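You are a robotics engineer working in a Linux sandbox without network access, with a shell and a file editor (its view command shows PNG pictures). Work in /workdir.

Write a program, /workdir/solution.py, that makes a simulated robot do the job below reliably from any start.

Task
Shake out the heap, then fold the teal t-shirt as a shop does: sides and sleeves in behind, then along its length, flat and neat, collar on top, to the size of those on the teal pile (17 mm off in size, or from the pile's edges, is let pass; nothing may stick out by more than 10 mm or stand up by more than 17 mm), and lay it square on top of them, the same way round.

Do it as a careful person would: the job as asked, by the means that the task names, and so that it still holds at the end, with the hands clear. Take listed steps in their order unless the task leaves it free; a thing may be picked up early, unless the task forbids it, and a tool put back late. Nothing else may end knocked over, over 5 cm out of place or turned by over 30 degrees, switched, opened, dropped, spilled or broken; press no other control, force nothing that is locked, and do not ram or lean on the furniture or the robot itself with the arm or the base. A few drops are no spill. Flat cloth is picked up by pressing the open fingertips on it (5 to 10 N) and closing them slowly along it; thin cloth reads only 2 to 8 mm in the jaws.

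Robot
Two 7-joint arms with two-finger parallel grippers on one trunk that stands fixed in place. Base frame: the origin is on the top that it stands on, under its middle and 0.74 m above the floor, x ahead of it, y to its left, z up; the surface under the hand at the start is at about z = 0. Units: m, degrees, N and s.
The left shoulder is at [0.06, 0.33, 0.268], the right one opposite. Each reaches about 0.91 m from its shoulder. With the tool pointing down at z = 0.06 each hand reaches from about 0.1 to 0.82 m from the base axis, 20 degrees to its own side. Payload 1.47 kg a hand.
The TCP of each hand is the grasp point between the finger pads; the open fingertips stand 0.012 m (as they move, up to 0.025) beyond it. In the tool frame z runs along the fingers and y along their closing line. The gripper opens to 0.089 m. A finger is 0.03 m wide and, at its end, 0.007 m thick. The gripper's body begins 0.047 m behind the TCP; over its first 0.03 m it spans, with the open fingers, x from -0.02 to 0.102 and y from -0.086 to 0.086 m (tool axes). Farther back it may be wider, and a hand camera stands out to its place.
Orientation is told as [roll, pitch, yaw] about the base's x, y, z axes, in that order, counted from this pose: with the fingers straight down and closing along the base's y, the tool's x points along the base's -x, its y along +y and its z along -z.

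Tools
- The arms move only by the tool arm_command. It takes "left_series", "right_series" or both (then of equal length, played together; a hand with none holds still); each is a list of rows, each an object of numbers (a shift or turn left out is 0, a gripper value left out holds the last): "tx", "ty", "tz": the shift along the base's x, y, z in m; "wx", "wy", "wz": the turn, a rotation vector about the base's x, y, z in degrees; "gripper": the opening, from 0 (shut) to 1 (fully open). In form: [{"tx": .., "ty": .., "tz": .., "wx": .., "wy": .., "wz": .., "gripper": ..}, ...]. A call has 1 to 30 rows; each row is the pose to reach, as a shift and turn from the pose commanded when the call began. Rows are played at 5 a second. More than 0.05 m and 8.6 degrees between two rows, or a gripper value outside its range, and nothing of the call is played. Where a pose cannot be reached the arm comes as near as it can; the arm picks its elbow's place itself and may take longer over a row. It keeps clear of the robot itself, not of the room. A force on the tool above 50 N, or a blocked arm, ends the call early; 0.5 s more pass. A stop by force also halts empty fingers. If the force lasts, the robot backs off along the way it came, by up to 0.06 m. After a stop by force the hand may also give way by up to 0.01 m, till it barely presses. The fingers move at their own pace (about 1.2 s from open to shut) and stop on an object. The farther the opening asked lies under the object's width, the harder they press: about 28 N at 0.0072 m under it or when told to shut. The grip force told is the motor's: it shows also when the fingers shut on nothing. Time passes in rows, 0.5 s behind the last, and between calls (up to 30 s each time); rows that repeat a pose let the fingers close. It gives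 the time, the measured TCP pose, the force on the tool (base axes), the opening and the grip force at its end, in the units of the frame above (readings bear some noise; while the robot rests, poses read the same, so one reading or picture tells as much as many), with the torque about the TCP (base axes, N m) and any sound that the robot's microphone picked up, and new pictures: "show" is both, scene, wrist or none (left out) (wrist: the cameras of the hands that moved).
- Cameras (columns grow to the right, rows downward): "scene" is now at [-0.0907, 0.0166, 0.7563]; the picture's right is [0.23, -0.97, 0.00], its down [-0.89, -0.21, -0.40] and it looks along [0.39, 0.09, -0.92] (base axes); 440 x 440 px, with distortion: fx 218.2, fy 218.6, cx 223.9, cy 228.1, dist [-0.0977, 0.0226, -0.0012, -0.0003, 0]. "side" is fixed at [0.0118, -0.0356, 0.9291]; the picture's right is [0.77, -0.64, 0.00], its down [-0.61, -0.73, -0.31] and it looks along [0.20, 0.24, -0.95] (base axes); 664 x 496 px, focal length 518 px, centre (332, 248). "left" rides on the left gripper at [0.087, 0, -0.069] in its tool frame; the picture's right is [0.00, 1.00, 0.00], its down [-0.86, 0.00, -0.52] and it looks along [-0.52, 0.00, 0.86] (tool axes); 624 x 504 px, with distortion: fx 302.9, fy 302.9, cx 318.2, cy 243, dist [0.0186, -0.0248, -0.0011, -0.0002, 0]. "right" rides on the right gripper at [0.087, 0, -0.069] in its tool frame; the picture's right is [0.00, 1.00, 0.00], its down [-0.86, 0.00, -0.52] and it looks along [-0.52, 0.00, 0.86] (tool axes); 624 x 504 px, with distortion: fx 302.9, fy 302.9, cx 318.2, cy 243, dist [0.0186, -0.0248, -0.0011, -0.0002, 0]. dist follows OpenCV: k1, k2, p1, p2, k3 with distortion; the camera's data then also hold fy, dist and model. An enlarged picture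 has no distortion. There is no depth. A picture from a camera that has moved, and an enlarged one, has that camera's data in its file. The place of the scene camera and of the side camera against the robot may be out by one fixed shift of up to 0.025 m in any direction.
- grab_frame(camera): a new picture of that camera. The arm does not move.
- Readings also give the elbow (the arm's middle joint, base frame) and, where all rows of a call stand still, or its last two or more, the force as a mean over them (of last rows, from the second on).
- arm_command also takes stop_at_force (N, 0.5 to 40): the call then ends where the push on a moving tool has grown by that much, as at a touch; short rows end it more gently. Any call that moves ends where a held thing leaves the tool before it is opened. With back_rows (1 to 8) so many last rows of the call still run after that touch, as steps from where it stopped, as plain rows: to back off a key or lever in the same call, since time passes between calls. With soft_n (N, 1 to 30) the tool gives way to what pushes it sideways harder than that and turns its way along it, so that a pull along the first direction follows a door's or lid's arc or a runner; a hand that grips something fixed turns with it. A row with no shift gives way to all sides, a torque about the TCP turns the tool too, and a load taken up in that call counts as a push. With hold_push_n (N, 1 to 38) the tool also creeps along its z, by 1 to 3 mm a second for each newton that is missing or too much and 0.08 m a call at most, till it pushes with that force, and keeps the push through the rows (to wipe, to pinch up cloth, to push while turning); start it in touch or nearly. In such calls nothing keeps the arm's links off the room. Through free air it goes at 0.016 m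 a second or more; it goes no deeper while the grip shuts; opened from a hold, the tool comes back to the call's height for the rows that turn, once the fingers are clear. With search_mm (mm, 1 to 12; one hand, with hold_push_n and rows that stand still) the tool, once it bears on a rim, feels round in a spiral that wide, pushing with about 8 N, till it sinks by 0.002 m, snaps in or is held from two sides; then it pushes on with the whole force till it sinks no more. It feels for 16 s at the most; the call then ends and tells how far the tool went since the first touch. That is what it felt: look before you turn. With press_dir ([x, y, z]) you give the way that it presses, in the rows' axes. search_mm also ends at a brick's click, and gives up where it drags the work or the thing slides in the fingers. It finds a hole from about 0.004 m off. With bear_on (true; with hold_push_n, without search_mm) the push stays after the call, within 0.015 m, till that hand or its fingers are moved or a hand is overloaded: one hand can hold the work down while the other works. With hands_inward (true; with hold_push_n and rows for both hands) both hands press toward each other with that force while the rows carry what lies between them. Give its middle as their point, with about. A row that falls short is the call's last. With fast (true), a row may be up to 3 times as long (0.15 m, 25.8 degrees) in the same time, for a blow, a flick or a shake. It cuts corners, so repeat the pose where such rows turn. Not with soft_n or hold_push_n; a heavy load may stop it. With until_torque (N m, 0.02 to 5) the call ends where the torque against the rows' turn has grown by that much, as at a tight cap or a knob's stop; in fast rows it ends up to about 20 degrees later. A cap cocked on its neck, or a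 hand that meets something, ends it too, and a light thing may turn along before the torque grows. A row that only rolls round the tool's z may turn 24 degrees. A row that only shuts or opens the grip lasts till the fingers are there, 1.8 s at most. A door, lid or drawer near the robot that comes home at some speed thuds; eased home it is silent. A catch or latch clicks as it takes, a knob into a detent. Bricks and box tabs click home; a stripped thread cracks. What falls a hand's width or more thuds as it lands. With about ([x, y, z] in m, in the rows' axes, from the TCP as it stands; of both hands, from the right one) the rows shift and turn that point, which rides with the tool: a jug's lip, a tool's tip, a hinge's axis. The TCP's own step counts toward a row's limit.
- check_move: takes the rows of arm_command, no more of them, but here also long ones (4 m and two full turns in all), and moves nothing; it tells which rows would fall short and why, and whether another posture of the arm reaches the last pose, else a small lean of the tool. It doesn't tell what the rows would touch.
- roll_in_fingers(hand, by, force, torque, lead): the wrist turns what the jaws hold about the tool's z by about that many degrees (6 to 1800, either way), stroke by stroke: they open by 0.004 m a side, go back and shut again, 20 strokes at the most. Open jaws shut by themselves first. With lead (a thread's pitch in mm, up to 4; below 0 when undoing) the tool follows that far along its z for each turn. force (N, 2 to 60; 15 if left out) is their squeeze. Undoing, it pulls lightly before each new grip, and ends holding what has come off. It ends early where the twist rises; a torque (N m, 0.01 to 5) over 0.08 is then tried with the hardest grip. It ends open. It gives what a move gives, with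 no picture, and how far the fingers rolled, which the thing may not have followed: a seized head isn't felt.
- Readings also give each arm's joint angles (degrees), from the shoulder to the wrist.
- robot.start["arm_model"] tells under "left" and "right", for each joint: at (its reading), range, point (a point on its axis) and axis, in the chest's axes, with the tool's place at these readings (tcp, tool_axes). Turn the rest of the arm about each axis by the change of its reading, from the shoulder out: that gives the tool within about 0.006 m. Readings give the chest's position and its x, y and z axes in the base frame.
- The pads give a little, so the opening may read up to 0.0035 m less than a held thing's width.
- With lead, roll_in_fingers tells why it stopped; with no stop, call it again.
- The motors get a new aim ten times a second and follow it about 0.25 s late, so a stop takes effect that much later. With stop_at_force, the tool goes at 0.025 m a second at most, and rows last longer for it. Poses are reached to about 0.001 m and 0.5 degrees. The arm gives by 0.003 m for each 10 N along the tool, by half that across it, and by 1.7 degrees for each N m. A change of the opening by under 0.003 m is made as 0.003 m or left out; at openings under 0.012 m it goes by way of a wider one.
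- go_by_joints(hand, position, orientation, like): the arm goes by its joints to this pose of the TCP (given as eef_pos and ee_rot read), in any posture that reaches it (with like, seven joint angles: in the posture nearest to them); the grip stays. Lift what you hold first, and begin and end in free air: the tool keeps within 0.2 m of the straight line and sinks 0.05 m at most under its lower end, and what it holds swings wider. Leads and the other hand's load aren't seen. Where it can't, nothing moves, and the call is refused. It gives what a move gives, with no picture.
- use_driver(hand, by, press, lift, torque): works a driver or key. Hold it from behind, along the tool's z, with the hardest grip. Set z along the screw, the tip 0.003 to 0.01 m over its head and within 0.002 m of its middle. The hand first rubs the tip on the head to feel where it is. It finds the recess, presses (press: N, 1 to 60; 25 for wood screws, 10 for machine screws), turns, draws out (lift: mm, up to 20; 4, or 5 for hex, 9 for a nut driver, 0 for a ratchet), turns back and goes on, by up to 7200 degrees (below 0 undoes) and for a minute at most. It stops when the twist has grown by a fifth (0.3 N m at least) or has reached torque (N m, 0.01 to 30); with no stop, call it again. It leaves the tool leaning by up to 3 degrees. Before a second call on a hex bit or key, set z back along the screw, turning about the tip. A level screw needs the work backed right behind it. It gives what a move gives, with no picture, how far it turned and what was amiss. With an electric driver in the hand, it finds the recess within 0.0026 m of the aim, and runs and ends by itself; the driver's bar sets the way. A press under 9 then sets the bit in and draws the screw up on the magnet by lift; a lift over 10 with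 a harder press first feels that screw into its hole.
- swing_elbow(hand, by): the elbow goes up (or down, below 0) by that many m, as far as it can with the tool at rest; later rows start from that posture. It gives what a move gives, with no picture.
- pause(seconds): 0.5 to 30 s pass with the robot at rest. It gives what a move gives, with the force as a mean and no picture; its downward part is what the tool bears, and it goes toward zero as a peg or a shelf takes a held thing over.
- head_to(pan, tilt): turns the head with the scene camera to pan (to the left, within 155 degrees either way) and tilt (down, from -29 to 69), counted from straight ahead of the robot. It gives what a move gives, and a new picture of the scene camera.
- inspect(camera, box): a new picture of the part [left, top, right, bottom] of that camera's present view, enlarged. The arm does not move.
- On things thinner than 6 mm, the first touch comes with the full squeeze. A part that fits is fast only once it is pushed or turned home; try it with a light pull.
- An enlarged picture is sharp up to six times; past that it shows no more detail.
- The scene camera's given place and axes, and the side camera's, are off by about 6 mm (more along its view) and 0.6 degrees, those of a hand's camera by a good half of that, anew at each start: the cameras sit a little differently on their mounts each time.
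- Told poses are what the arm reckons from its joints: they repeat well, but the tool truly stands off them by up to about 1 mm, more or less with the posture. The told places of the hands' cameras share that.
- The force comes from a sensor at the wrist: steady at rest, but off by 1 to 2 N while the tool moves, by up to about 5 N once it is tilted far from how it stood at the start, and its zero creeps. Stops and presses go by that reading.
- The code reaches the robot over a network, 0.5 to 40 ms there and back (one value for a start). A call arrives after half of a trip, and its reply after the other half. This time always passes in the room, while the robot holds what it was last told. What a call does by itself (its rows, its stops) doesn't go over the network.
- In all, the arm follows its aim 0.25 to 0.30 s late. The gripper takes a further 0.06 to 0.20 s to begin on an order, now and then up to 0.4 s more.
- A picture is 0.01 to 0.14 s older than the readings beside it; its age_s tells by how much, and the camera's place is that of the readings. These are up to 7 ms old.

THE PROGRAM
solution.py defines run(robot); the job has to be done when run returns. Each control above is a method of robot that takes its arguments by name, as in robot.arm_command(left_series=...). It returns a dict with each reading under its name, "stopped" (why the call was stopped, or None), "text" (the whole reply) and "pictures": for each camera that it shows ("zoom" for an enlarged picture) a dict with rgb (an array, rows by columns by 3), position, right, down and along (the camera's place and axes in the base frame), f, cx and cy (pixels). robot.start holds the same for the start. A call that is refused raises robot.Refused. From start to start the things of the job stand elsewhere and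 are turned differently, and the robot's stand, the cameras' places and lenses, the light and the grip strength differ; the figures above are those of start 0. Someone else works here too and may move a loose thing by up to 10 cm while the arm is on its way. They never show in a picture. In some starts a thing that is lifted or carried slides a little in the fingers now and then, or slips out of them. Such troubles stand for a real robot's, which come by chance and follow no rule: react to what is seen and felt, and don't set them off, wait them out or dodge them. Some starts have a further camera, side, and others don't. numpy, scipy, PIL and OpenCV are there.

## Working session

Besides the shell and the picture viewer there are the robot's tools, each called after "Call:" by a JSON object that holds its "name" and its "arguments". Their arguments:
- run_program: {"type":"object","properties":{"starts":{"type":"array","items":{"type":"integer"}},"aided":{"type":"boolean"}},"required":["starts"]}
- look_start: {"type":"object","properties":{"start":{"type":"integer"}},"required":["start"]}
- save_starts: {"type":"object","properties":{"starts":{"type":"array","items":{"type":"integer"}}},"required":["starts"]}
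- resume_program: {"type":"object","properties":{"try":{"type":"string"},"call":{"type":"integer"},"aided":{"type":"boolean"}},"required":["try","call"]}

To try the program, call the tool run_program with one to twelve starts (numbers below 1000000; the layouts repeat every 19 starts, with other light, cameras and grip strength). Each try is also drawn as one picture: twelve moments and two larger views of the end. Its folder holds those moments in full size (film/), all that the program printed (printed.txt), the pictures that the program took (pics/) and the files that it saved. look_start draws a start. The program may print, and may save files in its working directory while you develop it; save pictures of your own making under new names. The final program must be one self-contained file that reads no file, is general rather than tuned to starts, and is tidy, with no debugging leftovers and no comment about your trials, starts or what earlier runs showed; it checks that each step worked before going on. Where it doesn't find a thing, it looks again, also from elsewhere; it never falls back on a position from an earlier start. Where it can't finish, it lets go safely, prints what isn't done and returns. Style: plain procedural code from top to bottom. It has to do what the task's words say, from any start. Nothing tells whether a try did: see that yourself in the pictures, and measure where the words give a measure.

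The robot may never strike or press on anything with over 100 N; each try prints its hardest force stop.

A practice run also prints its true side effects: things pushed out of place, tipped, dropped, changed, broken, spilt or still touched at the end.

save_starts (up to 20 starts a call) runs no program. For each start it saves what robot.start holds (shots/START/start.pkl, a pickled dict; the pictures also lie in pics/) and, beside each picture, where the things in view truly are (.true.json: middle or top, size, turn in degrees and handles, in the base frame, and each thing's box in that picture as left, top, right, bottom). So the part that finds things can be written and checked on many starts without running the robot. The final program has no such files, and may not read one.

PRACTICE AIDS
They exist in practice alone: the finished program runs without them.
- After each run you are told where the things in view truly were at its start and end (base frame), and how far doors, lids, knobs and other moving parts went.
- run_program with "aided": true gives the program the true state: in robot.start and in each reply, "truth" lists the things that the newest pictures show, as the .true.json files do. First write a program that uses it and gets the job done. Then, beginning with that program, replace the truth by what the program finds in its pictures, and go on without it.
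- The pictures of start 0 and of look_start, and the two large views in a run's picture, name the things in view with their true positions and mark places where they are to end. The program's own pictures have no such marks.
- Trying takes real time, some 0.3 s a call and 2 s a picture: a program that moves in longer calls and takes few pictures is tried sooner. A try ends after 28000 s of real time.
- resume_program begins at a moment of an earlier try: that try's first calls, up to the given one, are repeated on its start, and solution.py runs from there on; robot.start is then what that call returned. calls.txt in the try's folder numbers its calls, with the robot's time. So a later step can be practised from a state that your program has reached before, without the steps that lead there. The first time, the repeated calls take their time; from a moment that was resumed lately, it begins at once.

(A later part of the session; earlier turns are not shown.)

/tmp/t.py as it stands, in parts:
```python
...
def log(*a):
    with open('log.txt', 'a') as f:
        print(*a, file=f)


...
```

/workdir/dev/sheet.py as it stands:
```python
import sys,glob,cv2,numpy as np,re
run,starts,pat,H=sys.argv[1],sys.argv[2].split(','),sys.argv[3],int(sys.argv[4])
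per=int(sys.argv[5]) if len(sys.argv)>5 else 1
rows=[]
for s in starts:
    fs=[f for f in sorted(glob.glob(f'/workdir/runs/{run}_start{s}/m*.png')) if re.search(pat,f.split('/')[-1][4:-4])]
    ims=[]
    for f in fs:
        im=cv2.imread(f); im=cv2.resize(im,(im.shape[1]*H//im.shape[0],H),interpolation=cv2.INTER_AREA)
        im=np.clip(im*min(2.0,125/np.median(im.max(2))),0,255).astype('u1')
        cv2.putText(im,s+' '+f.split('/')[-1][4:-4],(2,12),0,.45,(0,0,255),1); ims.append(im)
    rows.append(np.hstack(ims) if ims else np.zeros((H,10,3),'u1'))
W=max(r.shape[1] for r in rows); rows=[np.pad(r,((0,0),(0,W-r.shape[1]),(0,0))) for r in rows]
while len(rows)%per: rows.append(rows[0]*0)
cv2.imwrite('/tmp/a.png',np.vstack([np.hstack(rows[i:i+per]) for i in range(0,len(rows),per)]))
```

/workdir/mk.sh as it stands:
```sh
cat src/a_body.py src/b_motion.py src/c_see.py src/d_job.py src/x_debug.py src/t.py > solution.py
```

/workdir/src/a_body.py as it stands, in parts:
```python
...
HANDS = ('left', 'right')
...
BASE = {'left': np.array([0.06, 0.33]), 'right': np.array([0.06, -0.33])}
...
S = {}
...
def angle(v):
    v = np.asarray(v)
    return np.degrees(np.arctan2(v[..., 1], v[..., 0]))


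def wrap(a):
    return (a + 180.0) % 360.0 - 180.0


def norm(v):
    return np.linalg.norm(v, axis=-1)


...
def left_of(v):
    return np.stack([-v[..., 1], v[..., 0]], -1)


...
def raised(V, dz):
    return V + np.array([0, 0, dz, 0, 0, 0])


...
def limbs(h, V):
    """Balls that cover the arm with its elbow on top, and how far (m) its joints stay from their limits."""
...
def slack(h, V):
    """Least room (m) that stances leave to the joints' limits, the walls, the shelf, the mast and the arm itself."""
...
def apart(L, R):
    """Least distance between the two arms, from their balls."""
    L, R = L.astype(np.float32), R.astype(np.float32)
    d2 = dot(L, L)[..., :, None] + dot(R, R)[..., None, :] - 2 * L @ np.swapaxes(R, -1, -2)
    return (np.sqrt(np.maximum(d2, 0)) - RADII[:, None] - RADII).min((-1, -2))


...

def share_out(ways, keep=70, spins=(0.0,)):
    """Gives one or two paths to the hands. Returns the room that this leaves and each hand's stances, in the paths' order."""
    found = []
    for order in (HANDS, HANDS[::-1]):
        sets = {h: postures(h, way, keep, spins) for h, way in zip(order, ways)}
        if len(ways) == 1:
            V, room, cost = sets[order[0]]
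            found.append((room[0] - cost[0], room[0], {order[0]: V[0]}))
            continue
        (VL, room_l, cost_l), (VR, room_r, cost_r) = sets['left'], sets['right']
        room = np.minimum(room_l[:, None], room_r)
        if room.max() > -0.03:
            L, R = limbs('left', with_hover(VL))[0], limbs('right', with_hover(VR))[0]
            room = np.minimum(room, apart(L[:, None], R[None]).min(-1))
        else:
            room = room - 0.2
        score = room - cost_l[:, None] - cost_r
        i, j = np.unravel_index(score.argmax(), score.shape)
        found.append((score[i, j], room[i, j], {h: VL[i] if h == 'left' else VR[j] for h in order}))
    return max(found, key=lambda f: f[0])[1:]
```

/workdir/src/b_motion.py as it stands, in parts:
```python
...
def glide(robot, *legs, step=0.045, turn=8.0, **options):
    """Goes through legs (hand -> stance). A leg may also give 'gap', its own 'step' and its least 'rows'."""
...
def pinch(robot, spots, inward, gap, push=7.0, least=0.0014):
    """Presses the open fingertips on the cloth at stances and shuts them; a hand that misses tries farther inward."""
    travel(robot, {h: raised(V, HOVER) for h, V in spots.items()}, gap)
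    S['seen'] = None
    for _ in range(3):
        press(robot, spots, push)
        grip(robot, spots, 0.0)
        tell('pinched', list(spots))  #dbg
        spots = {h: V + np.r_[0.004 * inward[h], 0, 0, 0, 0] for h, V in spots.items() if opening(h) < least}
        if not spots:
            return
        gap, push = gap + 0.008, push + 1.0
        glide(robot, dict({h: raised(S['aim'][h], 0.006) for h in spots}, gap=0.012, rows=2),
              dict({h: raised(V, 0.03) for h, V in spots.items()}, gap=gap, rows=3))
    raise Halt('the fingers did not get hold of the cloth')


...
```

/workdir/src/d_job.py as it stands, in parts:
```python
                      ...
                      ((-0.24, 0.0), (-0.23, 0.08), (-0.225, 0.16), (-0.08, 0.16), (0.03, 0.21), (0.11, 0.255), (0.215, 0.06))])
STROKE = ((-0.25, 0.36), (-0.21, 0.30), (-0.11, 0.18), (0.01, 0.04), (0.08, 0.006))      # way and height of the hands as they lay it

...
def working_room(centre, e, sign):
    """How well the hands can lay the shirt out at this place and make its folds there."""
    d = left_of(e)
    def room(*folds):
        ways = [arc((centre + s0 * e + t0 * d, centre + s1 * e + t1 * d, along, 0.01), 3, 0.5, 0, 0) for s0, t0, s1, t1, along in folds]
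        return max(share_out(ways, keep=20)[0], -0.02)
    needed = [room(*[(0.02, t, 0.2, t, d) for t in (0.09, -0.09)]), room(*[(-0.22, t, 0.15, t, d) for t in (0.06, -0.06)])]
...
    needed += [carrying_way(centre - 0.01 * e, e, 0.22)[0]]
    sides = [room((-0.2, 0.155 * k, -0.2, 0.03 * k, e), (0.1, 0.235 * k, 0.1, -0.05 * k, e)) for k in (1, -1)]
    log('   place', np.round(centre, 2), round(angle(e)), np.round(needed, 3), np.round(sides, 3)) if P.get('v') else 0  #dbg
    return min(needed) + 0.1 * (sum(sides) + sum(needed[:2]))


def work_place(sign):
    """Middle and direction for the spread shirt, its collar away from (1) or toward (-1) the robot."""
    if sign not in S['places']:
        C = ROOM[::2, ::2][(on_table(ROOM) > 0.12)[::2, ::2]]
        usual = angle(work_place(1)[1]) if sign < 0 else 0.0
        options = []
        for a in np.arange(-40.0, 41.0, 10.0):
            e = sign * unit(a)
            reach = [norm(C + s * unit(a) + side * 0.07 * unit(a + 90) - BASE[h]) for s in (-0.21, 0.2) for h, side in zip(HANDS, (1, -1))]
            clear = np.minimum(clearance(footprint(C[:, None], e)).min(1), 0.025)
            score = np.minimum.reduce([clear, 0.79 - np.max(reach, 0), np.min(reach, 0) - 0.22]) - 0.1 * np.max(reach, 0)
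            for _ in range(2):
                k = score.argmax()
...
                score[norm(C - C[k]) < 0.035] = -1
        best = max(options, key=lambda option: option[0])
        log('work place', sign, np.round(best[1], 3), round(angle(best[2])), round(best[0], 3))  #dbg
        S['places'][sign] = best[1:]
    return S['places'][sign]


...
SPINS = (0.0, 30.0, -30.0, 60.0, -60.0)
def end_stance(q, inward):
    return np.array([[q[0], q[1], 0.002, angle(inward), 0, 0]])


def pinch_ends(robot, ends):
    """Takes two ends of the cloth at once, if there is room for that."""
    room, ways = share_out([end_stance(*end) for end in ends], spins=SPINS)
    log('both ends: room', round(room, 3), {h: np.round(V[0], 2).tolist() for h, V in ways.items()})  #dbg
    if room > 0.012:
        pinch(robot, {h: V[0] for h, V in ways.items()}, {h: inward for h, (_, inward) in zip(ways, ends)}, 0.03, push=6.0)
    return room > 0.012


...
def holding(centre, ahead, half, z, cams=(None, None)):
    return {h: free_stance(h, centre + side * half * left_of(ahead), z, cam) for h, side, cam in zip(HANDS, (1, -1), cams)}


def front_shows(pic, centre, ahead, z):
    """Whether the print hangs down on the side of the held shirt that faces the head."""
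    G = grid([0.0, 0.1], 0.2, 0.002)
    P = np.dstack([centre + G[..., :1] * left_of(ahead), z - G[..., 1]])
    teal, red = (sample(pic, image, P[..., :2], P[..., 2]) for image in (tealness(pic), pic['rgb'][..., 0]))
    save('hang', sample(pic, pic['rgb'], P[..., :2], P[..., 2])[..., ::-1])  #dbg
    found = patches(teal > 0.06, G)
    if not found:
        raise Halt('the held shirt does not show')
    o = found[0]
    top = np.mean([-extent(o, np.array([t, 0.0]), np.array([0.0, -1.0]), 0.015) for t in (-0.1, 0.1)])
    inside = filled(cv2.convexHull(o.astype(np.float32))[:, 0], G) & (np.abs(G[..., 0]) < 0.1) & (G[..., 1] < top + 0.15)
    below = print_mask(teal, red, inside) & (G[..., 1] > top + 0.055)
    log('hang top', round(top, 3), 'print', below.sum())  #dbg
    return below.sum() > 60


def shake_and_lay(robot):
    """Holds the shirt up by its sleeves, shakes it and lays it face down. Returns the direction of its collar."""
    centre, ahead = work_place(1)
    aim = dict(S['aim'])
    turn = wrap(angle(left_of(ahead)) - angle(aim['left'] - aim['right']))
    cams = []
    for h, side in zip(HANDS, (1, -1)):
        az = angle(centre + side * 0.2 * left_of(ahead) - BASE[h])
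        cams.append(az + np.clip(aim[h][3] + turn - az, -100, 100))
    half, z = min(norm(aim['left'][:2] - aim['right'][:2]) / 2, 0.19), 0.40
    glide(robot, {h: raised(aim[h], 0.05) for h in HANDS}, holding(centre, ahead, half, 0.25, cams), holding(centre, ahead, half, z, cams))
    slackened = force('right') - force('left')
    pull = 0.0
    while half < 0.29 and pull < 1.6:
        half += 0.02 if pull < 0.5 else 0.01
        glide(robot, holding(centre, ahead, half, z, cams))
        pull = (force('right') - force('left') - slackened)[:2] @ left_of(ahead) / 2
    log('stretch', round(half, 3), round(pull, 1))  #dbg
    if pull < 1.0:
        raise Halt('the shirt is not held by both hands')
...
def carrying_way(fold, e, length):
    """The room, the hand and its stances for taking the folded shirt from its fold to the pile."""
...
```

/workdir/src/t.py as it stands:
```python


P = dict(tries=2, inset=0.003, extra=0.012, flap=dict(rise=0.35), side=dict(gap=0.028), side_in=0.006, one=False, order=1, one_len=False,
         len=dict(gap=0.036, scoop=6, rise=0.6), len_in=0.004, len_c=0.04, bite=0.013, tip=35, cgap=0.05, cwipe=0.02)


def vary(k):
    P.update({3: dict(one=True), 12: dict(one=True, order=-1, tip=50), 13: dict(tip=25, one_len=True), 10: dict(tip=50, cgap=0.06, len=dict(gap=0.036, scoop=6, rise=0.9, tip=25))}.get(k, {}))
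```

```bash
cd /workdir && python3 - <<'E'
p='src/a_body.py'
s=open(p).read()
s=s.replace("def share_out(ways, keep=70, spins=(0.0,)):","def share_out(ways, keep=70, spins=(0.0,), orders=(HANDS, HANDS[::-1])):").replace("    for order in (HANDS, HANDS[::-1]):\n        sets","    for order in orders:\n        sets")
s+='''

def room_along(legs):
    """Least room that both arms have on straight ways through these legs."""
    ways = {h: np.concatenate([np.linspace(a[h], b[h], 6) for a, b in zip(legs, legs[1:])]) for h in HANDS}
    return min(min(slack(h, ways[h]).min() for h in HANDS), apart(*(limbs(h, ways[h])[0] for h in HANDS)).min())
'''
open(p,'w').write(s)
p='src/d_job.py'
s=open(p).read()
s=s.replace('''    room, ways = share_out([end_stance(*end) for end in ends], spins=SPINS)
''','''    options = [share_out([end_stance(*end) for end in ends], spins=SPINS, orders=[order]) for order in (HANDS, HANDS[::-1])]
    room, ways = max(((min(room, room_along(lifting({h: V[0] for h, V in ways.items()})[0]) + 0.012), ways) for room, ways in options), key=lambda option: option[0])
''')
s=s.replace('''def front_shows(''','''def lifting(grips):
    """Legs that bring both hands from their grips to holding the shirt up, their half distance and their cameras' directions there."""
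    centre, ahead = work_place(1)
    turn = wrap(angle(left_of(ahead)) - angle(grips['left'] - grips['right']))
    cams = []
    for h, side in zip(HANDS, (1, -1)):
        az = angle(centre + side * 0.2 * left_of(ahead) - BASE[h])
        cams.append(az + np.clip(grips[h][3] + turn - az, -100, 100))
    half = np.clip(norm(grips['left'][:2] - grips['right'][:2]) / 2, 0.12, 0.19)
    return [{h: raised(grips[h], 0.05) for h in HANDS}] + [holding(centre, ahead, half, z, cams) for z in (0.25, HIGH)], half, cams


def front_shows(''')
a=s.index("    aim = dict(S['aim'])\n    turn"); b=s.index("    slackened =")
s=s[:a]+'''    legs, half, cams = lifting(S['aim'])
    glide(robot, *legs)
    z = HIGH
'''+s[b:]
s=s.replace("STROKE = (","HIGH = 0.40\nSTROKE = (")
a=s.index("    needed = [room("); b=s.index("def work_place(")
s=s[:a]+'''    needed = [room(*[(0.02, t, 0.2, t, d) for t in (0.09, -0.09)]), carrying_way(centre - 0.01 * e, e, 0.22)[0] + 0.01]
    needed += [slack(h, V) for s, z in STROKE[::2] for h, V in holding(centre + s * e, sign * e, 0.235, z).items()]
    sides = [room((-0.2, 0.155 * k, -0.2, 0.03 * k, e), (0.1, 0.235 * k, 0.1, -0.05 * k, e)) for k in (1, -1)]
    log('   place', np.round(centre, 2), round(angle(e)), np.round(needed, 3), np.round(sides, 3)) if P.get('v') else 0  #dbg
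    return min(min(needed), 0.02) + 0.1 * sum(sides)


'''+s[b:]
s=s.replace('''                options.append((working_room(C[k], e, sign) + clear[k] - 3e-4 * abs(a - usual), C[k], e))''','''                options.append(((working_room(C[k], e, sign) if clear[k] > 0 else -0.1) + clear[k] - 3e-4 * abs(a - usual), C[k], e))''')
s=s.replace("            for _ in range(2):\n                k = score.argmax()","            for _ in range(3):\n                k = score.argmax()").replace("np.min(reach, 0) - 0.22]","np.min(reach, 0) - 0.26 - 0.02 * (sign < 0)]")
s=s.replace("score = np.minimum.reduce([clear, 0.79","score = np.minimum.reduce([3 * clear - 0.05, 0.79")
s=s.replace("for a in np.arange(-40.0, 41.0, 10.0):\n            e = sign","for a in np.arange(-40.0, 21.0, 10.0):\n            e = sign")
s=s.replace("share_out(ways, keep=20)","share_out(ways, keep=30)")
open(p,'w').write(s)
E
sed -i 's/^P = dict(tries=2,/P = dict(v=1, tries=2,/' src/t.py; sh mk.sh; for a in "12 -1" "1 -1" ; do echo "#### $a"; python3 dev/fake.py $a | cut -c1-170 | grep -v "press\|^pinched\|^over\|^laid\|^pile\|^relief\|^side"; done; sed -i 's/v=1, //' src/t.py; sh mk.sh
```

```text
#### 12 -1
shirt [array([0.19, 0.08]), array([0.22, 0.64])] [np.False_, np.False_] 24 [0.355 0.805]
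== spread 11.1
   place [ 0.39 -0.11] -40 [-0.019 -0.015  0.118 -0.039  0.126 -0.004  0.032  0.034] [0.03  0.028]
   place [0.41 0.07] -40 [ 0.03   0.022  0.101 -0.007  0.126  0.025  0.02   0.036] [0.005 0.03 ]
   place [0.41 0.21] -40 [ 0.03   0.022  0.101 -0.006  0.126  0.053  0.018  0.048] [-0.02  0.03]
   place [ 0.41 -0.05] -30 [ 0.023  0.016  0.11  -0.002  0.126  0.027  0.032  0.036] [0.03 0.03]
   place [ 0.39 -0.09] -30 [ 0.021  0.004  0.102 -0.024  0.126  0.01   0.055  0.031] [0.03 0.03]
   place [0.43 0.01] -30 [0.028 0.022 0.125 0.001 0.126 0.028 0.023 0.039] [0.014 0.03 ]
   place [ 0.39 -0.05] -20 [ 0.03   0.022  0.044 -0.002  0.131  0.025  0.071  0.038] [0.03 0.03]
   place [ 0.41 -0.09] -20 [ 0.03  -0.001  0.08   0.006  0.127  0.025  0.065  0.039] [0.03 0.03]
   place [ 0.41 -0.01] -20 [0.03  0.022 0.052 0.004 0.13  0.026 0.061 0.04 ] [0.03 0.03]
   place [ 0.41 -0.03] -10 [0.03  0.022 0.028 0.01  0.117 0.027 0.064 0.046] [0.03 0.03]
   place [0.41 0.01] -10 [0.03  0.022 0.025 0.008 0.108 0.026 0.062 0.047] [0.03 0.03]
   place [ 0.41 -0.07] -10 [0.03  0.021 0.045 0.016 0.13  0.025 0.067 0.045] [0.03 0.03]
   place [ 0.41 -0.01] 0 [0.03  0.022 0.025 0.02  0.086 0.027 0.054 0.054] [0.03 0.03]
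   place [0.43 0.03] 0 [0.03  0.022 0.034 0.012 0.091 0.028 0.057 0.059] [0.03 0.03]
   place [ 0.43 -0.05] 0 [0.03  0.022 0.042 0.029 0.113 0.033 0.061 0.056] [0.03 0.03]
   place [0.41 0.03] 10 [0.03  0.022 0.026 0.018 0.058 0.027 0.046 0.064] [0.03 0.03]
   place [ 0.41 -0.01] 10 [0.03  0.022 0.025 0.026 0.07  0.03  0.047 0.062] [0.03 0.03]
   place [0.41 0.07] 10 [0.03  0.022 0.033 0.006 0.05  0.025 0.045 0.067] [0.03 0.03]
   place [0.39 0.05] 20 [0.03  0.022 0.026 0.005 0.029 0.03  0.038 0.071] [0.03 0.03]
   place [0.41 0.09] 20 [0.03  0.022 0.028 0.005 0.03  0.04  0.039 0.065] [0.03 0.03]
   place [0.41 0.01] 20 [0.03  0.022 0.042 0.021 0.055 0.042 0.04  0.061] [0.03 0.03]
work place 1 [ 0.41 -0.01] 0 0.051
both ends: room -0.028 {'left': [0.07, -0.01, 0.0, 38.11, -31.47, -24.68], 'right': [0.24, 0.13, 0.0, 38.58, -15.64, -12.47]}
draw left [0.465 0.303] 0.03 1
stretch 0.245 3.4
   place [ 0.37 -0.09] 140 [ 0.022  0.024  0.017 -0.01   0.029  0.059  0.054  0.031] [0.013 0.03 ]
   place [ 0.37 -0.05] 140 [0.03  0.024 0.014 0.019 0.027 0.039 0.052 0.034] [0.03 0.03]
   place [ 0.37 -0.01] 140 [0.03  0.024 0.014 0.028 0.025 0.026 0.049 0.029] [0.03 0.03]
   place [ 0.37 -0.07] 150 [0.015 0.024 0.018 0.01  0.049 0.059 0.046 0.03 ] [0.025 0.03 ]
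   place [ 0.37 -0.03] 150 [0.023 0.024 0.018 0.025 0.046 0.042 0.043 0.028] [0.03 0.03]
   place [0.39 0.01] 150 [0.03  0.024 0.006 0.027 0.025 0.036 0.045 0.031] [0.03 0.03]
   place [ 0.37 -0.07] 160 [0.004 0.024 0.028 0.025 0.076 0.054 0.04  0.032] [0.03 0.03]
   place [ 0.39 -0.03] 160 [0.015 0.024 0.018 0.027 0.054 0.05  0.04  0.028] [0.03 0.03]
   place [ 0.39 -0.11] 160 [ 0.004  0.024  0.017 -0.016  0.058  0.032  0.045  0.03 ] [0.026 0.03 ]
   place [ 0.39 -0.03] 170 [0.011 0.024 0.027 0.026 0.088 0.047 0.037 0.03 ] [0.03 0.03]
   place [ 0.35 -0.03] 170 [-0.018  0.024  0.029  0.025  0.128  0.049  0.026  0.033] [0.03 0.03]
   place [0.41 0.01] 170 [0.015 0.024 0.022 0.027 0.066 0.047 0.037 0.03 ] [0.03 0.03]
   place [ 0.41 -0.01] -180 [-0.02   0.024  0.029  0.026  0.105  0.05   0.035  0.032] [0.03 0.03]
   place [ 0.37 -0.01] -180 [-0.011  0.018  0.026  0.026  0.126  0.047  0.029  0.029] [0.03 0.03]
   place [0.41 0.03] -180 [-0.02   0.024  0.029  0.025  0.104  0.052  0.027  0.036] [0.03 0.03]
   place [0.39 0.03] -170 [-0.02   0.011  0.028  0.027  0.126  0.056  0.03   0.037] [0.03 0.03]
   place [0.35 0.03] -170 [-0.011  0.004  0.026  0.026  0.127  0.05   0.033  0.026] [0.03 0.03]
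   place [ 0.41 -0.01] -170 [-0.011  0.01   0.026  0.022  0.126  0.058  0.03   0.037] [0.03 0.03]
   place [0.37 0.07] -160 [ 0.015 -0.002  0.025  0.028  0.13   0.065  0.032  0.04 ] [0.03 0.03]
   place [0.39 0.03] -160 [-0.011 -0.002  0.026  0.018  0.128  0.054  0.028  0.04 ] [0.03 0.03]
   place [0.39 0.11] -160 [0.016 0.006 0.025 0.017 0.128 0.058 0.03  0.045] [0.03  0.026]
work place -1 [ 0.37 -0.03] 150 0.04
== open_collar 51.6
   travel room 0.005 2
      ROOM [0.057 0.002 0.221] 51.600000000000016 ['see_shirt', 'look', 'look_from_above', 'travel', 'glide']
first 150 width 0.322 lengths [0.33 0.33] [0.41 0.41] dark [0.059, 0.066] text 0 area 0.1172
turn over: room 0.024 {'right': ([0.305, -0.096, 0.001, 60.0, -5.0, -8.66], [0.159, -0.012, 0.004, 60.0, -15.0, -25.981]), 'left': ([0.395, 0.06, 0.001, 60.0, -10.0, -17.
== fold_sides 64.4
open 150 width 0.322 lengths [0.408 0.409] 0.431 sleeves [0.25  0.248] area 0.1454
turn over: room 0.03 {'right': ([0.476, -0.268, 0.001, -30.0, 0.0, 0.0], [0.539, -0.159, 0.008, -30.0, 0.0, 0.0]), 'left': ([0.179, -0.192, 0.001, -30.0, 0.0, 0.0], [0.32
turn over: room 0.03 {'right': ([0.629, -0.001, 0.001, 150.0, -0.0, 0.0], [0.567, -0.108, 0.008, 150.0, -0.0, 0.0]), 'left': ([0.414, 0.215, 0.001, -30.0, 0.0, -0.0], [0.
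== fold_length 98.5
strip widths [0.181 0.181 0.181 0.181 0.181] length 0.431
turn over: room 0.018 {'right': ([0.536, -0.194, 0.001, 60.0, 9.804, 28.981], [0.23, -0.017, 0.016, 60.0, 0.0, 0.0]), 'left': ([0.597, -0.09, 0.001, 60.0, -15.196, -14.32
== carry 109.8
packet 0.245 0.181 fill 0.94 150.0
carry left 0.014 [0.408, -0.051, 0.001, 60.0, 0.0, 0.0] [0.026, 0.528, 0.046, 91.125, 35.19, -9.311]
down t 140.7 | l [0.017, 0.518, 0.072] F0.0 gap 0.005 q[54, -47, -31, 131, -22, 90, -148]
== neaten 143.0
end t 166.3 | l [0.377, 0.513, 0.225] F0.0 gap 0.089 q[54, -47, -31, 131, -22, 90, -148] | r [0.425, -0.349, 0.225] F0.0 gap 0.089 q[7, 14, 30, 90, -7, 77, -141]
 calls 72 cpu 11.357538329999999
#### 1 -1
shirt [array([ 0.29, -0.02]), array([0.51, 0.27])] [np.True_, np.False_] 0 
== spread 12.9
   place [0.51 0.33] -40 [0.03  0.025 0.026 0.029 0.095 0.082 0.046 0.076] [-0.02 -0.02]
   place [0.45 0.35] -40 [0.03  0.025 0.027 0.004 0.07  0.054 0.076 0.076] [-0.02 -0.02]
   place [0.55 0.33] -40 [0.03  0.025 0.025 0.032 0.08  0.083 0.026 0.076] [-0.02 -0.02]
   place [0.49 0.29] -30 [0.03  0.025 0.025 0.033 0.067 0.076 0.076 0.075] [-0.02  -0.003]
   place [0.47 0.35] -30 [0.03  0.025 0.025 0.025 0.063 0.081 0.076 0.076] [-0.02 -0.02]
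   place [0.51 0.33] -30 [0.03  0.025 0.025 0.026 0.075 0.101 0.063 0.076] [-0.02 -0.02]
   place [0.49 0.29] -20 [0.03  0.025 0.025 0.03  0.055 0.069 0.076 0.076] [-0.02   0.017]
   place [0.47 0.33] -20 [0.03  0.025 0.028 0.038 0.052 0.08  0.076 0.076] [-0.02  -0.013]
   place [0.45 0.37] -20 [0.03  0.025 0.026 0.027 0.051 0.089 0.076 0.076] [-0.02 -0.02]
   place [0.49 0.29] -10 [0.03  0.025 0.027 0.025 0.048 0.067 0.076 0.076] [-0.02  0.03]
   place [0.47 0.33] -10 [0.03  0.025 0.026 0.027 0.047 0.076 0.076 0.076] [-0.02  0.02]
   place [0.43 0.37] -10 [0.03  0.025 0.026 0.033 0.047 0.085 0.076 0.076] [-0.02  -0.008]
   place [0.49 0.29] 0 [-0.004  0.025  0.027  0.029  0.048  0.069  0.076  0.076] [-0.02  0.03]
work place 1 [0.47 0.33] -10 0.042
both ends: room 0.03 {'left': [0.38, 0.32, 0.0, 9.38, 0.0, 0.0], 'right': [0.58, 0.25, 0.0, 39.8, 23.05, 19.2]}
stretch 0.24 2.9
   place [0.47 0.29] 140 [0.029 0.023 0.026 0.063 0.043 0.07  0.075 0.074] [ 0.009 -0.02 ]
   place [0.43 0.31] 140 [-0.003  0.023  0.033  0.053  0.079  0.066  0.068  0.06 ] [ 0.019 -0.02 ]
   place [0.47 0.33] 140 [0.01  0.023 0.026 0.046 0.038 0.086 0.076 0.075] [-0.02 -0.02]
   place [0.47 0.33] 150 [0.027 0.023 0.03  0.028 0.052 0.103 0.071 0.076] [-0.02 -0.02]
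   place [0.45 0.37] 150 [-0.003  0.023  0.034  0.03   0.06   0.114  0.072  0.074] [-0.02 -0.02]
   place [0.41 0.39] 150 [-0.02   0.023  0.027  0.031  0.09   0.108  0.067  0.057] [-0.02 -0.02]
   place [0.35 0.45] 160 [-0.02   0.018  0.033  0.029  0.079  0.082  0.06   0.039] [-0.02 -0.02]
   place [0.45 0.37] 160 [0.014 0.023 0.03  0.03  0.075 0.085 0.064 0.076] [-0.02 -0.02]
   place [0.49 0.33] 160 [0.03  0.023 0.031 0.03  0.051 0.085 0.067 0.076] [-0.02 -0.02]
   place [0.35 0.45] 170 [-0.02   0.01   0.025  0.028  0.07   0.053  0.055  0.058] [-0.02 -0.02]
   place [0.47 0.35] 170 [0.029 0.023 0.03  0.031 0.085 0.05  0.057 0.076] [-0.02 -0.02]
   place [0.43 0.39] 170 [0.015 0.019 0.033 0.03  0.097 0.05  0.056 0.076] [-0.02 -0.02]
   place [0.47 0.35] -180 [0.03  0.023 0.028 0.031 0.096 0.03  0.05  0.076] [-0.02 -0.02]
   place [0.47 0.25] -160 [0.014 0.024 0.027 0.029 0.061 0.025 0.028 0.074] [ 0.03 -0.02]
work place -1 [0.47 0.35] 170 0.041
== open_collar 35.9
first 170 width 0.32 lengths [0.33 0.33] [0.411 0.41 ] dark [0.06, 0.067] text 0 area 0.1165
turn over: room 0.029 {'right': ([0.432, 0.264, 0.001, 80.0, 1.736, 9.848], [0.264, 0.295, 0.004, 80.0, 1.736, 9.848]), 'left': ([0.464, 0.441, 0.001, 80.0, -1.736, -9.84
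== fold_sides 49.5
open 170 width 0.322 lengths [0.409 0.41 ] 0.431 sleeves [0.249 0.249] area 0.1456
turn over: room -0.26 {'right': ([0.65, 0.161, 0.001, -10.0, 0.0, 0.0], [0.672, 0.285, 0.008, -10.0, 49.24, -8.682]), 'left': ([0.344, 0.133, 0.001, -10.0, 0.0, 0.0], [0.
turn over: room 0.03 {'left': ([0.65, 0.161, 0.001, -10.0, 0.0, 0.0], [0.672, 0.285, 0.008, -10.0, 0.0, 0.0])}
turn over: room 0.03 {'left': ([0.344, 0.133, 0.001, -10.0, 0.0, 0.0], [0.394, 0.415, 0.01, -10.0, 0.0, 0.0])}
turn over: room -0.429 {'right': ([0.702, 0.465, 0.001, -10.0, 49.24, -8.682], [0.681, 0.347, 0.008, -10.0, 0.0, -0.0]), 'left': ([0.428, 0.595, 0.001, -10.0, 0.0, -0.0],
turn over: room 0.03 {'left': ([0.702, 0.465, 0.001, -10.0, 0.0, -0.0], [0.681, 0.347, 0.008, -10.0, 0.0, -0.0])}
turn over: room 0.03 {'left': ([0.428, 0.595, 0.001, -10.0, 0.0, -0.0], [0.379, 0.318, 0.01, -10.0, 0.0, -0.0])}
== fold_length 97.6
strip widths [0.182 0.182 0.182 0.181 0.182] length 0.43
turn over: room -0.017 {'right': ([0.682, 0.253, 0.001, 80.0, 2.774, 50.282], [0.336, 0.314, 0.016, 80.0, 5.209, 29.544]), 'left': ([0.702, 0.371, 0.001, 80.0, -5.909, 1.
turn over: room 0.03 {'left': ([0.692, 0.312, 0.001, 80.0, -5.909, 1.042], [0.346, 0.373, 0.016, 80.0, 0.0, 0.0])}
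== carry 109.7
packet 0.244 0.182 fill 0.945 170.0
carry left 0.013 [0.513, 0.343, 0.001, -100.0, 0.0, 0.0] [0.363, -0.058, 0.046, 65.148, -31.759, 14.709]
down t 135.6 | l [0.37, -0.062, 0.07] F0.0 gap 0.005 q[-48, -41, 27, 131, 17, 86, 151]
== neaten 137.9
end t 169.8 | l [0.377, 0.513, 0.225] F0.0 gap 0.089 q[-48, -41, 27, 131, 17, 86, 151] | r [0.425, -0.349, 0.225] F0.0 gap 0.089 q[46, 5, 3, 98, 0, 76, -130]
 calls 77 cpu 8.804242103
```

Call:
{"name": "run_program", "arguments": {"starts": [0,3,10,12,13,1,2], "aided": true}}

```text
start 0: the program ran to its end; ended at 148 s after 65 calls; force stops 0; side effects: none; picture: runs/018_start0/film.png
truly, at the start (base frame, m): teal t-shirt middle [0.169, 0.057, 0.032], its own corners (two of the hem, then the upper outer ends) [[0.165, 0.136, 0.001], [0.174, 0.064, 0.001], [0.071, 0.008, 0.001], [0.246, 0.112, 0.001]], the middle of its top edge [0.147, -0.027, 0.005], 20% lying open
truly, at the end (base frame, m): teal t-shirt middle [0.401, -0.027, 0.007], its own corners (two of the hem, then the upper outer ends) [[0.356, -0.075, 0.002], [0.535, -0.238, 0.002], [0.229, -0.17, 0.006], [0.457, 0.222, 0.008]], the middle of its top edge [0.277, 0.079, 0.002], 62% lying open; folded teal t-shirt middle [0.129, 0.545, 0.031], turned -105.0 degrees; folded teal t-shirt middle [0.139, 0.545, 0.01], turned -108.0 degrees; duster middle [0.281, 0.764, 0.018], its own corners [[0.374, 0.816, 0.005], [0.371, 0.729, 0.01], [0.189, 0.758, 0.001], [0.242, 0.85, 0.001]], 25% lying open

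start 3: the program ran to its end; ended at 139 s after 61 calls; force stops 0; side effects: none; picture: runs/018_start3/film.png
truly, at the start (base frame, m): teal t-shirt middle [0.151, 0.063, 0.032], its own corners (two of the hem, then the upper outer ends) [[0.155, -0.016, 0.001], [0.146, 0.056, 0.001], [0.249, 0.112, 0.001], [0.074, 0.008, 0.001]], the middle of its top edge [0.173, 0.147, 0.005], 20% lying open; folded teal t-shirt middle [0.089, 0.508, 0.031], turned -95.0 degrees
truly, at the end (base frame, m): teal t-shirt middle [0.16, 0.144, 0.015], its own corners (two of the hem, then the upper outer ends) [[0.213, -0.057, 0.007], [0.215, 0.211, 0.001], [0.193, 0.345, 0.006], [0.058, -0.047, 0.001]], the middle of its top edge [0.114, 0.148, 0.002], 35% lying open; duster middle [0.281, 0.764, 0.018], its own corners [[0.375, 0.816, 0.005], [0.372, 0.729, 0.01], [0.19, 0.757, 0.001], [0.243, 0.85, 0.001]], 25% lying open; folded teal t-shirt middle [0.089, 0.508, 0.031], turned -95.0 degrees; folded teal t-shirt middle [0.099, 0.507, 0.01], turned -97.0 degrees

start 10: the program ran to its end; ended at 133 s after 57 calls; force stops 0; side effects: none; picture: runs/018_start10/film.png
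truly, at the start (base frame, m): teal t-shirt middle [0.151, 0.063, 0.032], its own corners (two of the hem, then the upper outer ends) [[0.155, -0.016, 0.001], [0.146, 0.056, 0.001], [0.249, 0.112, 0.001], [0.074, 0.008, 0.001]], the middle of its top edge [0.173, 0.147, 0.005], 20% lying open; folded teal t-shirt middle [0.14, 0.526, 0.031], turned -96.0 degrees; folded teal t-shirt middle [0.149, 0.524, 0.01], turned -98.0 degrees
truly, at the end (base frame, m): teal t-shirt middle [0.555, 0.016, 0.009], its own corners (two of the hem, then the upper outer ends) [[0.365, 0.054, 0.005], [0.53, 0.189, 0.009], [0.586, 0.179, 0.018], [0.52, -0.237, 0.007]], the middle of its top edge [0.668, -0.028, 0.006], 62% lying open; folded teal t-shirt middle [0.14, 0.526, 0.031], turned -96.0 degrees; folded teal t-shirt middle [0.149, 0.524, 0.01], turned -98.0 degrees

start 12: the program ran to its end; ended at 137 s after 63 calls; force stops 0; side effects: none; picture: runs/018_start12/film.png
truly, at the start (base frame, m): teal t-shirt middle [0.169, 0.057, 0.032], its own corners (two of the hem, then the upper outer ends) [[0.165, 0.136, 0.001], [0.174, 0.064, 0.001], [0.071, 0.008, 0.001], [0.246, 0.112, 0.001]], the middle of its top edge [0.147, -0.027, 0.005], 20% lying open; folded teal t-shirt middle [0.135, 0.53, 0.031], turned -90.0 degrees; folded teal t-shirt middle [0.145, 0.533, 0.01], turned -92.0 degrees
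truly, at the end (base frame, m): teal t-shirt middle [0.268, 0.074, 0.01], its own corners (two of the hem, then the upper outer ends) [[0.436, -0.03, 0.008], [0.193, -0.096, 0.006], [0.102, -0.074, 0.008], [0.4, 0.266, 0.008]], the middle of its top edge [0.184, 0.153, 0.007], 58% lying open; folded teal t-shirt middle [0.135, 0.53, 0.031], turned -90.0 degrees; folded teal t-shirt middle [0.145, 0.533, 0.01], turned -92.0 degrees; duster middle [0.281, 0.764, 0.018], its own corners [[0.375, 0.816, 0.005], [0.372, 0.729, 0.01], [0.19, 0.757, 0.001], [0.243, 0.85, 0.001]], 25% lying open

start 13: the program ran to its end; ended at 127 s after 61 calls; force stops 0; side effects: none; picture: runs/018_start13/film.png
truly, at the start (base frame, m): teal t-shirt middle [0.151, 0.063, 0.032], its own corners (two of the hem, then the upper outer ends) [[0.155, -0.016, 0.001], [0.146, 0.056, 0.001], [0.249, 0.112, 0.001], [0.074, 0.008, 0.001]], the middle of its top edge [0.173, 0.147, 0.005], 20% lying open
truly, at the end (base frame, m): teal t-shirt middle [0.213, -0.076, 0.019], its own corners (two of the hem, then the upper outer ends) [[0.199, -0.197, 0.001], [0.193, 0.085, 0.002], [0.219, 0.15, 0.003], [0.232, -0.314, 0.001]], the middle of its top edge [0.27, -0.075, 0.002], 31% lying open; folded teal t-shirt middle [0.101, 0.552, 0.031], turned -75.0 degrees; duster middle [0.281, 0.764, 0.018], its own corners [[0.374, 0.816, 0.005], [0.371, 0.729, 0.01], [0.189, 0.758, 0.001], [0.242, 0.85, 0.001]], 25% lying open; folded teal t-shirt middle [0.111, 0.564, 0.01], turned -78.0 degrees

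start 1: the program ran to its end; ended at 159 s after 77 calls; force stops 0; side effects: none; picture: runs/018_start1/film.png
truly, at the start (base frame, m): teal t-shirt middle [0.485, 0.274, 0.032], its own corners (two of the hem, then the upper outer ends) [[0.538, 0.333, 0.001], [0.493, 0.276, 0.001], [0.381, 0.309, 0.001], [0.578, 0.259, 0.001]], the middle of its top edge [0.41, 0.231, 0.005], 20% lying open; folded teal t-shirt middle [0.264, -0.012, 0.031], turned 64.0 degrees; folded teal t-shirt middle [0.25, -0.012, 0.01], turned 61.0 degrees
truly, at the end (base frame, m): teal t-shirt middle [0.487, 0.315, 0.004], its own corners (two of the hem, then the upper outer ends) [[0.24, 0.213, 0.002], [0.299, 0.369, 0.016], [0.619, 0.533, 0.002], [0.537, 0.074, 0.017]], the middle of its top edge [0.67, 0.288, 0.002], 85% lying open; folded teal t-shirt middle [0.264, -0.012, 0.031], turned 64.0 degrees; folded teal t-shirt middle [0.25, -0.012, 0.01], turned 61.0 degrees

start 2: the program ran to its end; ended at 117 s after 55 calls; force stops 0; side effects: none; picture: runs/018_start2/film.png
truly, at the start (base frame, m): teal t-shirt middle [0.476, 0.292, 0.032], its own corners (two of the hem, then the upper outer ends) [[0.424, 0.232, 0.001], [0.468, 0.29, 0.001], [0.581, 0.257, 0.001], [0.383, 0.307, 0.001]], the middle of its top edge [0.551, 0.335, 0.005], 20% lying open; folded teal t-shirt middle [0.222, -0.096, 0.031], turned 59.0 degrees; folded teal t-shirt middle [0.206, -0.097, 0.01], turned 57.0 degrees
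truly, at the end (base frame, m): teal t-shirt middle [0.516, 0.54, 0.024], its own corners (two of the hem, then the upper outer ends) [[0.563, 0.564, 0.001], [0.486, 0.468, 0.01], [0.417, 0.375, 0.009], [0.611, 0.634, 0.001]], the middle of its top edge [0.463, 0.554, 0.035], 26% lying open; folded teal t-shirt middle [0.222, -0.096, 0.031], turned 59.0 degrees; folded teal t-shirt middle [0.206, -0.097, 0.01], turned 57.0 degrees
```

```bash
cd /workdir; for s in 0 3 10 12 13 1 2; do echo "## $s"; grep -v "truth\|edge \|^pile\|^shirt\|relief\|->\|^end\|work place" runs/018_start$s/log.txt | sed 's/ q\[[^]]*\]//g' | cut -c1-150 | awk '/^== spread/{n++} n<2' ; done; python3 dev/sheet.py 018 0,3,10,12,13,1,2 'heap|drag|hang|first|open|again' 200 10
```

```text
## 0
== spread 18.7
both ends: room -0.235 {'left': [0.07, 0.0, 0.0, 27.59, -35.45, -18.53], 'right': [0.25, 0.12, 0.0, 33.96, 0.0, 0.0]}
draw left [0.494 0.262] 0.03 1
   press {'l': (8.8, 0.002)}
   press {'l': (5.3, 0.0038)}
pinched t 44.4 | l [0.254, 0.118, 0.029] F4.1 gap 0.0033
   press {'r': (2.6, 0.002)}
   press {'r': (6.5, 0.0004)}
pinched t 63.6 | r [0.294, 0.073, 0.027] F5.5 gap 0.0036
stretch 0.258 3.0
hang top -0.007 print 687
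laid t 85.7 | l [0.266, 0.265, 0.032] F0.6 gap 0.0026 | r [0.355, -0.232, 0.03] F1.4 gap 0.0033
== open_collar 87.1
first -174 width 0.318 lengths [0.301 0.305] [0.406 0.39 ] dark [0.07, 0.069] text 0 area 0.1002
turn over: room 0.001 {'right': ([0.379, -0.063, 0.001, -84.0, 1.045, -9.945], [0.175, -0.067, 0.004, -84.0, 1.045, -9.945]), 'left': ([0.353, 0.115, 
!! Spoilt the shoulders are out of reach
## 3
== spread 18.4
both ends: room -0.246 {'left': [0.06, -0.0, 0.0, 34.17, -33.09, -22.47], 'right': [0.25, 0.12, 0.0, 27.83, 0.0, 0.0]}
draw left [0.483 0.257] 0.03 1
   press {'l': (7.7, 0.002)}
   press {'l': (4.8, 0.0032)}
pinched t 43.6 | l [0.25, 0.115, 0.028] F4.7 gap 0.0048
   press {'r': (1.3, 0.002)}
   press {'r': (5.5, -0.0003)}
pinched t 63.6 | r [0.103, 0.075, 0.03] F5.0 gap 0.0044
stretch 0.26 2.0
hang top -0.001 print 0
laid t 80.7 | l [0.489, 0.244, 0.03] F2.6 gap 0.0044 | r [0.49, -0.263, 0.03] F1.2 gap 0.0028
== open_collar 82.9
   elbow left [0.18 0.31 0.54] [0.1422, 0.1278, 0.4709] 82.9
first -2 width 0.326 lengths [0.293 0.309] [0.394 0.421] dark [0.06, 0.064] text 0 area 0.1001
turn over: room 0.028 {'left': ([0.396, 0.086, 0.001, 88.5, -0.262, -9.997], [0.632, 0.105, 0.004, 88.5, -0.262, -9.997]), 'right': ([0.418, -0.094, 0
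   press {'l': (7.5, 0.001), 'r': (4.9, 0.001)}
   press {'l': (7.0, 0.0013), 'r': (6.3, -0.0002)}
pinched t 100.2 | l [0.398, 0.074, 0.03] F7.0 gap 0.004 | r [0.42, -0.094, 0.028] F5.4 gap 0.0016
over t 103.6 | l [0.633, 0.095, 0.034] F5.3 gap 0.0032 | r [0.628, -0.075, 0.03] F0.1 gap 0.0
== fold_sides 107.1
open -26 width 0.259 lengths [0.267 0.256] 0.268 sleeves [0.236 0.212] area 0.0702
!! Spoilt the shirt does not lie open
## 10
== spread 18.4
both ends: room -0.239 {'left': [0.06, -0.0, 0.0, 34.35, -33.02, -22.57], 'right': [0.25, 0.11, 0.0, 28.01, 0.0, 0.0]}
draw left [0.489 0.259] 0.03 1
   press {'l': (8.5, 0.002)}
   press {'l': (4.8, 0.0037)}
pinched t 42.0 | l [0.248, 0.111, 0.029] F3.7 gap 0.0036
   press {'r': (2.7, 0.002)}
   press {'r': (5.1, 0.0005)}
pinched t 60.8 | r [0.106, 0.081, 0.03] F5.4 gap 0.0032
stretch 0.26 1.8
hang top 0.001 print 0
laid t 77.1 | l [0.49, 0.244, 0.03] F1.0 gap 0.0032 | r [0.491, -0.264, 0.029] F1.1 gap 0.0032
== open_collar 79.3
   elbow left [0.18 0.31 0.54] [0.139, 0.1182, 0.461] 79.3
first -9 width 0.318 lengths [0.298 0.313] [0.398 0.414] dark [0.054, 0.059] text 0 area 0.1016
turn over: room 0.011 {'left': ([0.418, 0.075, 0.001, -99.0, 1.564, 9.877], [0.644, 0.057, 0.004, -99.0, 4.693, 29.631]), 'right': ([0.421, -0.107, 0.
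   press {'l': (6.0, 0.001), 'r': (6.7, 0.001)}
pinched t 95.8 | l [0.422, 0.084, 0.03] F6.5 gap 0.004 | r [0.424, -0.107, 0.029] F6.2 gap 0.0032
over t 99.2 | l [0.645, 0.057, 0.033] F2.7 gap 0.0036 | r [0.618, -0.114, 0.033] F0.0 gap 0.0023
== fold_sides 102.3
open -44 width 0.265 lengths [0.267 0.315] 0.321 sleeves [0.194 0.181] area 0.0867
!! Spoilt the shirt does not lie open
## 12
== spread 17.7
both ends: room -0.233 {'left': [0.07, 0.01, 0.0, 26.95, -35.66, -18.13], 'right': [0.25, 0.12, 0.0, 33.94, 0.0, 0.0]}
draw left [0.497 0.261] 0.03 1
   press {'l': (6.5, 0.002)}
pinched t 37.6 | l [0.251, 0.115, 0.029] F7.4 gap 0.0035
   press {'r': (2.8, 0.002)}
   press {'r': (4.8, 0.0005)}
pinched t 56.0 | r [0.301, 0.068, 0.028] F4.6 gap 0.0041
stretch 0.228 1.8
hang top -0.024 print 333
laid t 76.0 | l [0.412, 0.201, 0.032] F3.8 gap 0.0032 | r [0.186, -0.187, 0.035] F0.9 gap 0.0032
== open_collar 77.8
   travel room 0.002 2
first 156 width 0.316 lengths [0.293 0.276] [0.416 0.385] dark [0.04, 0.063] text 0 area 0.0925
turn over: room -0.007 {'left': ([0.329, -0.116, 0.001, -114.5, -0.0, 0.0], [0.132, 0.001, 0.004, -114.5, -8.294, -18.199]), 'right': ([0.427, 0.036, 
!! Spoilt the shoulders are out of reach
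## 13
== spread 18.1
both ends: room -0.239 {'left': [0.06, 0.0, 0.0, 32.5, -33.74, -21.49], 'right': [0.25, 0.11, 0.0, 26.76, 0.0, 0.0]}
draw left [0.497 0.248] 0.03 1
   press {'l': (8.6, 0.002)}
   press {'l': (5.1, 0.0037)}
pinched t 39.2 | l [0.253, 0.109, 0.029] F3.8 gap 0.0032
   press {'r': (1.5, 0.002)}
   press {'r': (5.2, -0.0002)}
pinched t 56.0 | r [0.108, 0.068, 0.03] F4.4 gap 0.004
stretch 0.27 3.2
hang top -0.024 print 0
laid t 72.2 | l [0.49, 0.254, 0.031] F-0.1 gap 0.0027 | r [0.49, -0.272, 0.031] F-0.2 gap 0.0036
== open_collar 73.6
   elbow left [0.18 0.31 0.54] [0.149, 0.1441, 0.4831] 73.6
first -10 width 0.314 lengths [0.29  0.299] [0.386 0.396] dark [0.048, 0.063] text 0 area 0.095
turn over: room 0.018 {'left': ([0.442, 0.061, 0.001, 80.0, 0.0, 0.0], [0.652, 0.035, 0.004, 80.0, 0.0, 0.0]), 'right': ([0.43, -0.12, 0.001, 80.0, 0.
   press {'l': (6.1, 0.001), 'r': (5.8, 0.001)}
pinched t 89.5 | l [0.444, 0.06, 0.029] F6.0 gap 0.0036 | r [0.432, -0.12, 0.029] F5.3 gap 0.0036
over t 92.7 | l [0.654, 0.035, 0.033] F6.6 gap 0.0036 | r [0.621, -0.142, 0.029] F1.6 gap 0.0021
== fold_sides 96.1
open -40 width 0.291 lengths [0.25  0.296] 0.301 sleeves [0.213 0.224] area 0.0842
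!! Spoilt the shirt does not lie open
## 1
== spread 19.6
   elbow left [0.07 0.31 0.56] [-0.102, 0.213, 0.4881] 19.6
both ends: room 0.018 {'left': [0.38, 0.31, 0.0, 10.17, 0.0, 0.0], 'right': [0.59, 0.26, 0.0, 51.98, 18.48, 23.63]}
   press {'l': (5.9, 0.002), 'r': (2.4, 0.002)}
   press {'l': (5.9, 0.0019), 'r': (3.7, 0.0)}
   press {'l': (5.9, 0.0019), 'r': (4.9, -0.0012)}
pinched t 40.2 | l [0.38, 0.312, 0.028] F5.4 gap 0.0026 | r [0.587, 0.262, 0.033] F5.0 gap 0.0033
   >> 50.3 the left forearm leant on something, up to 60 N / stopped in row 6 (left hand): the arm was blocked; the commanded pose is now the measured
!! Halt an arm was stopped
   >> 51.5 the left forearm leant on something, up to 57 N / stopped in row 4 (left hand): the arm was blocked (forearm on something outside); the com
   >> 52.6 the left forearm leant on something, up to 57 N / stopped in row 4 (left hand): the arm was blocked (forearm on something outside); the com
   >> 53.8 the left forearm leant on something, up to 57 N / stopped in row 4 (left hand): the arm was blocked (forearm on something outside); the com
## 2
== spread 17.8
both ends: room 0.03 {'left': [0.37, 0.31, 0.0, 22.75, 0.0, 0.0], 'right': [0.59, 0.25, 0.0, 39.74, 23.07, 19.18]}
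   press {'l': (7.6, 0.002), 'r': (0.7, 0.002)}
   press {'l': (6.2, 0.0029), 'r': (3.5, -0.0009)}
   press {'l': (6.2, 0.003), 'r': (5.4, -0.0023)}
pinched t 36.5 | l [0.373, 0.308, 0.029] F5.3 gap 0.0027 | r [0.586, 0.257, 0.031] F5.3 gap 0.0024
stretch 0.26 2.7
hang top -0.021 print 649
laid t 57.9 | l [0.435, 0.614, 0.031] F1.3 gap 0.0027 | r [0.347, 0.114, 0.031] F0.2 gap 0.002
== open_collar 59.2
first 166 width 0.325 lengths [0.3   0.295] [0.402 0.38 ] dark [0.05, 0.07] text 0 area 0.0999
turn over: room 0.03 {'right': ([0.419, 0.252, 0.001, 75.5, 5.008, 19.363], [0.239, 0.324, 0.004, 75.5, 5.008, 19.363]), 'left': ([0.473, 0.424, 0.001
   press {'r': (3.6, 0.001), 'l': (7.7, 0.001)}
   press {'r': (5.6, -0.0009), 'l': (7.8, 0.0014)}
pinched t 75.4 | r [0.422, 0.259, 0.032] F4.2 gap 0.0024 | l [0.473, 0.426, 0.029] F7.0 gap 0.0044
over t 78.6 | r [0.243, 0.33, 0.034] F3.0 gap 0.0024 | l [0.284, 0.498, 0.03] F2.3 gap 0.0031
== fold_sides 81.9
open 132 width 0.264 lengths [0.298 0.329] 0.348 sleeves [0.254 0.187] area 0.1002
!! Spoilt the shirt does not lie open
```

View /tmp/a.png

```text
read_image /tmp/a.png failed: ret.returncode=1, ret.stderr=b'convert: the picture is 16000x200 pixels; each side may be at most 4096\n'
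```

```bash
cd /workdir && cat dev/sheet.py dev/mont.py; python3 dev/sheet.py 018 0,3,10,12,13,1,2 'drag|hang|first|open' 260 1; python3 -c "
import cv2; print(cv2.imread('/tmp/a.png').shape)"
```

```text
import sys,glob,cv2,numpy as np,re
run,starts,pat,H=sys.argv[1],sys.argv[2].split(','),sys.argv[3],int(sys.argv[4])
per=int(sys.argv[5]) if len(sys.argv)>5 else 1
rows=[]
for s in starts:
    fs=[f for f in sorted(glob.glob(f'/workdir/runs/{run}_start{s}/m*.png')) if re.search(pat,f.split('/')[-1][4:-4])]
    ims=[]
    for f in fs:
        im=cv2.imread(f); im=cv2.resize(im,(im.shape[1]*H//im.shape[0],H),interpolation=cv2.INTER_AREA)
        im=np.clip(im*min(2.0,125/np.median(im.max(2))),0,255).astype('u1')
        cv2.putText(im,s+' '+f.split('/')[-1][4:-4],(2,12),0,.45,(0,0,255),1); ims.append(im)
    rows.append(np.hstack(ims) if ims else np.zeros((H,10,3),'u1'))
W=max(r.shape[1] for r in rows); rows=[np.pad(r,((0,0),(0,W-r.shape[1]),(0,0))) for r in rows]
while len(rows)%per: rows.append(rows[0]*0)
cv2.imwrite('/tmp/a.png',np.vstack([np.hstack(rows[i:i+per]) for i in range(0,len(rows),per)]))
import sys,cv2,numpy as np,glob
# usage: mont.py height cols files...
H=int(sys.argv[1]);C=int(sys.argv[2]);fs=sys.argv[3:]
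ims=[]
for f in fs:
    x=cv2.imread(f); x=cv2.resize(x,(int(x.shape[1]*H/x.shape[0]),H),interpolation=cv2.INTER_AREA)
    t=f.split('/'); cv2.putText(x,(t[1][-9:]+' ' if len(t)>2 else '')+t[-1][:-4],(3,14),0,.5,(0,0,255),1); ims.append(x)
rows=[np.hstack(ims[i:i+C]) for i in range(0,len(ims),C)]
W=max(r.shape[1] for r in rows)
cv2.imwrite('/tmp/a.png',np.vstack([np.pad(r,((0,0),(0,W-r.shape[1]),(0,0))) for r in rows]))
(1820, 1560, 3)
```

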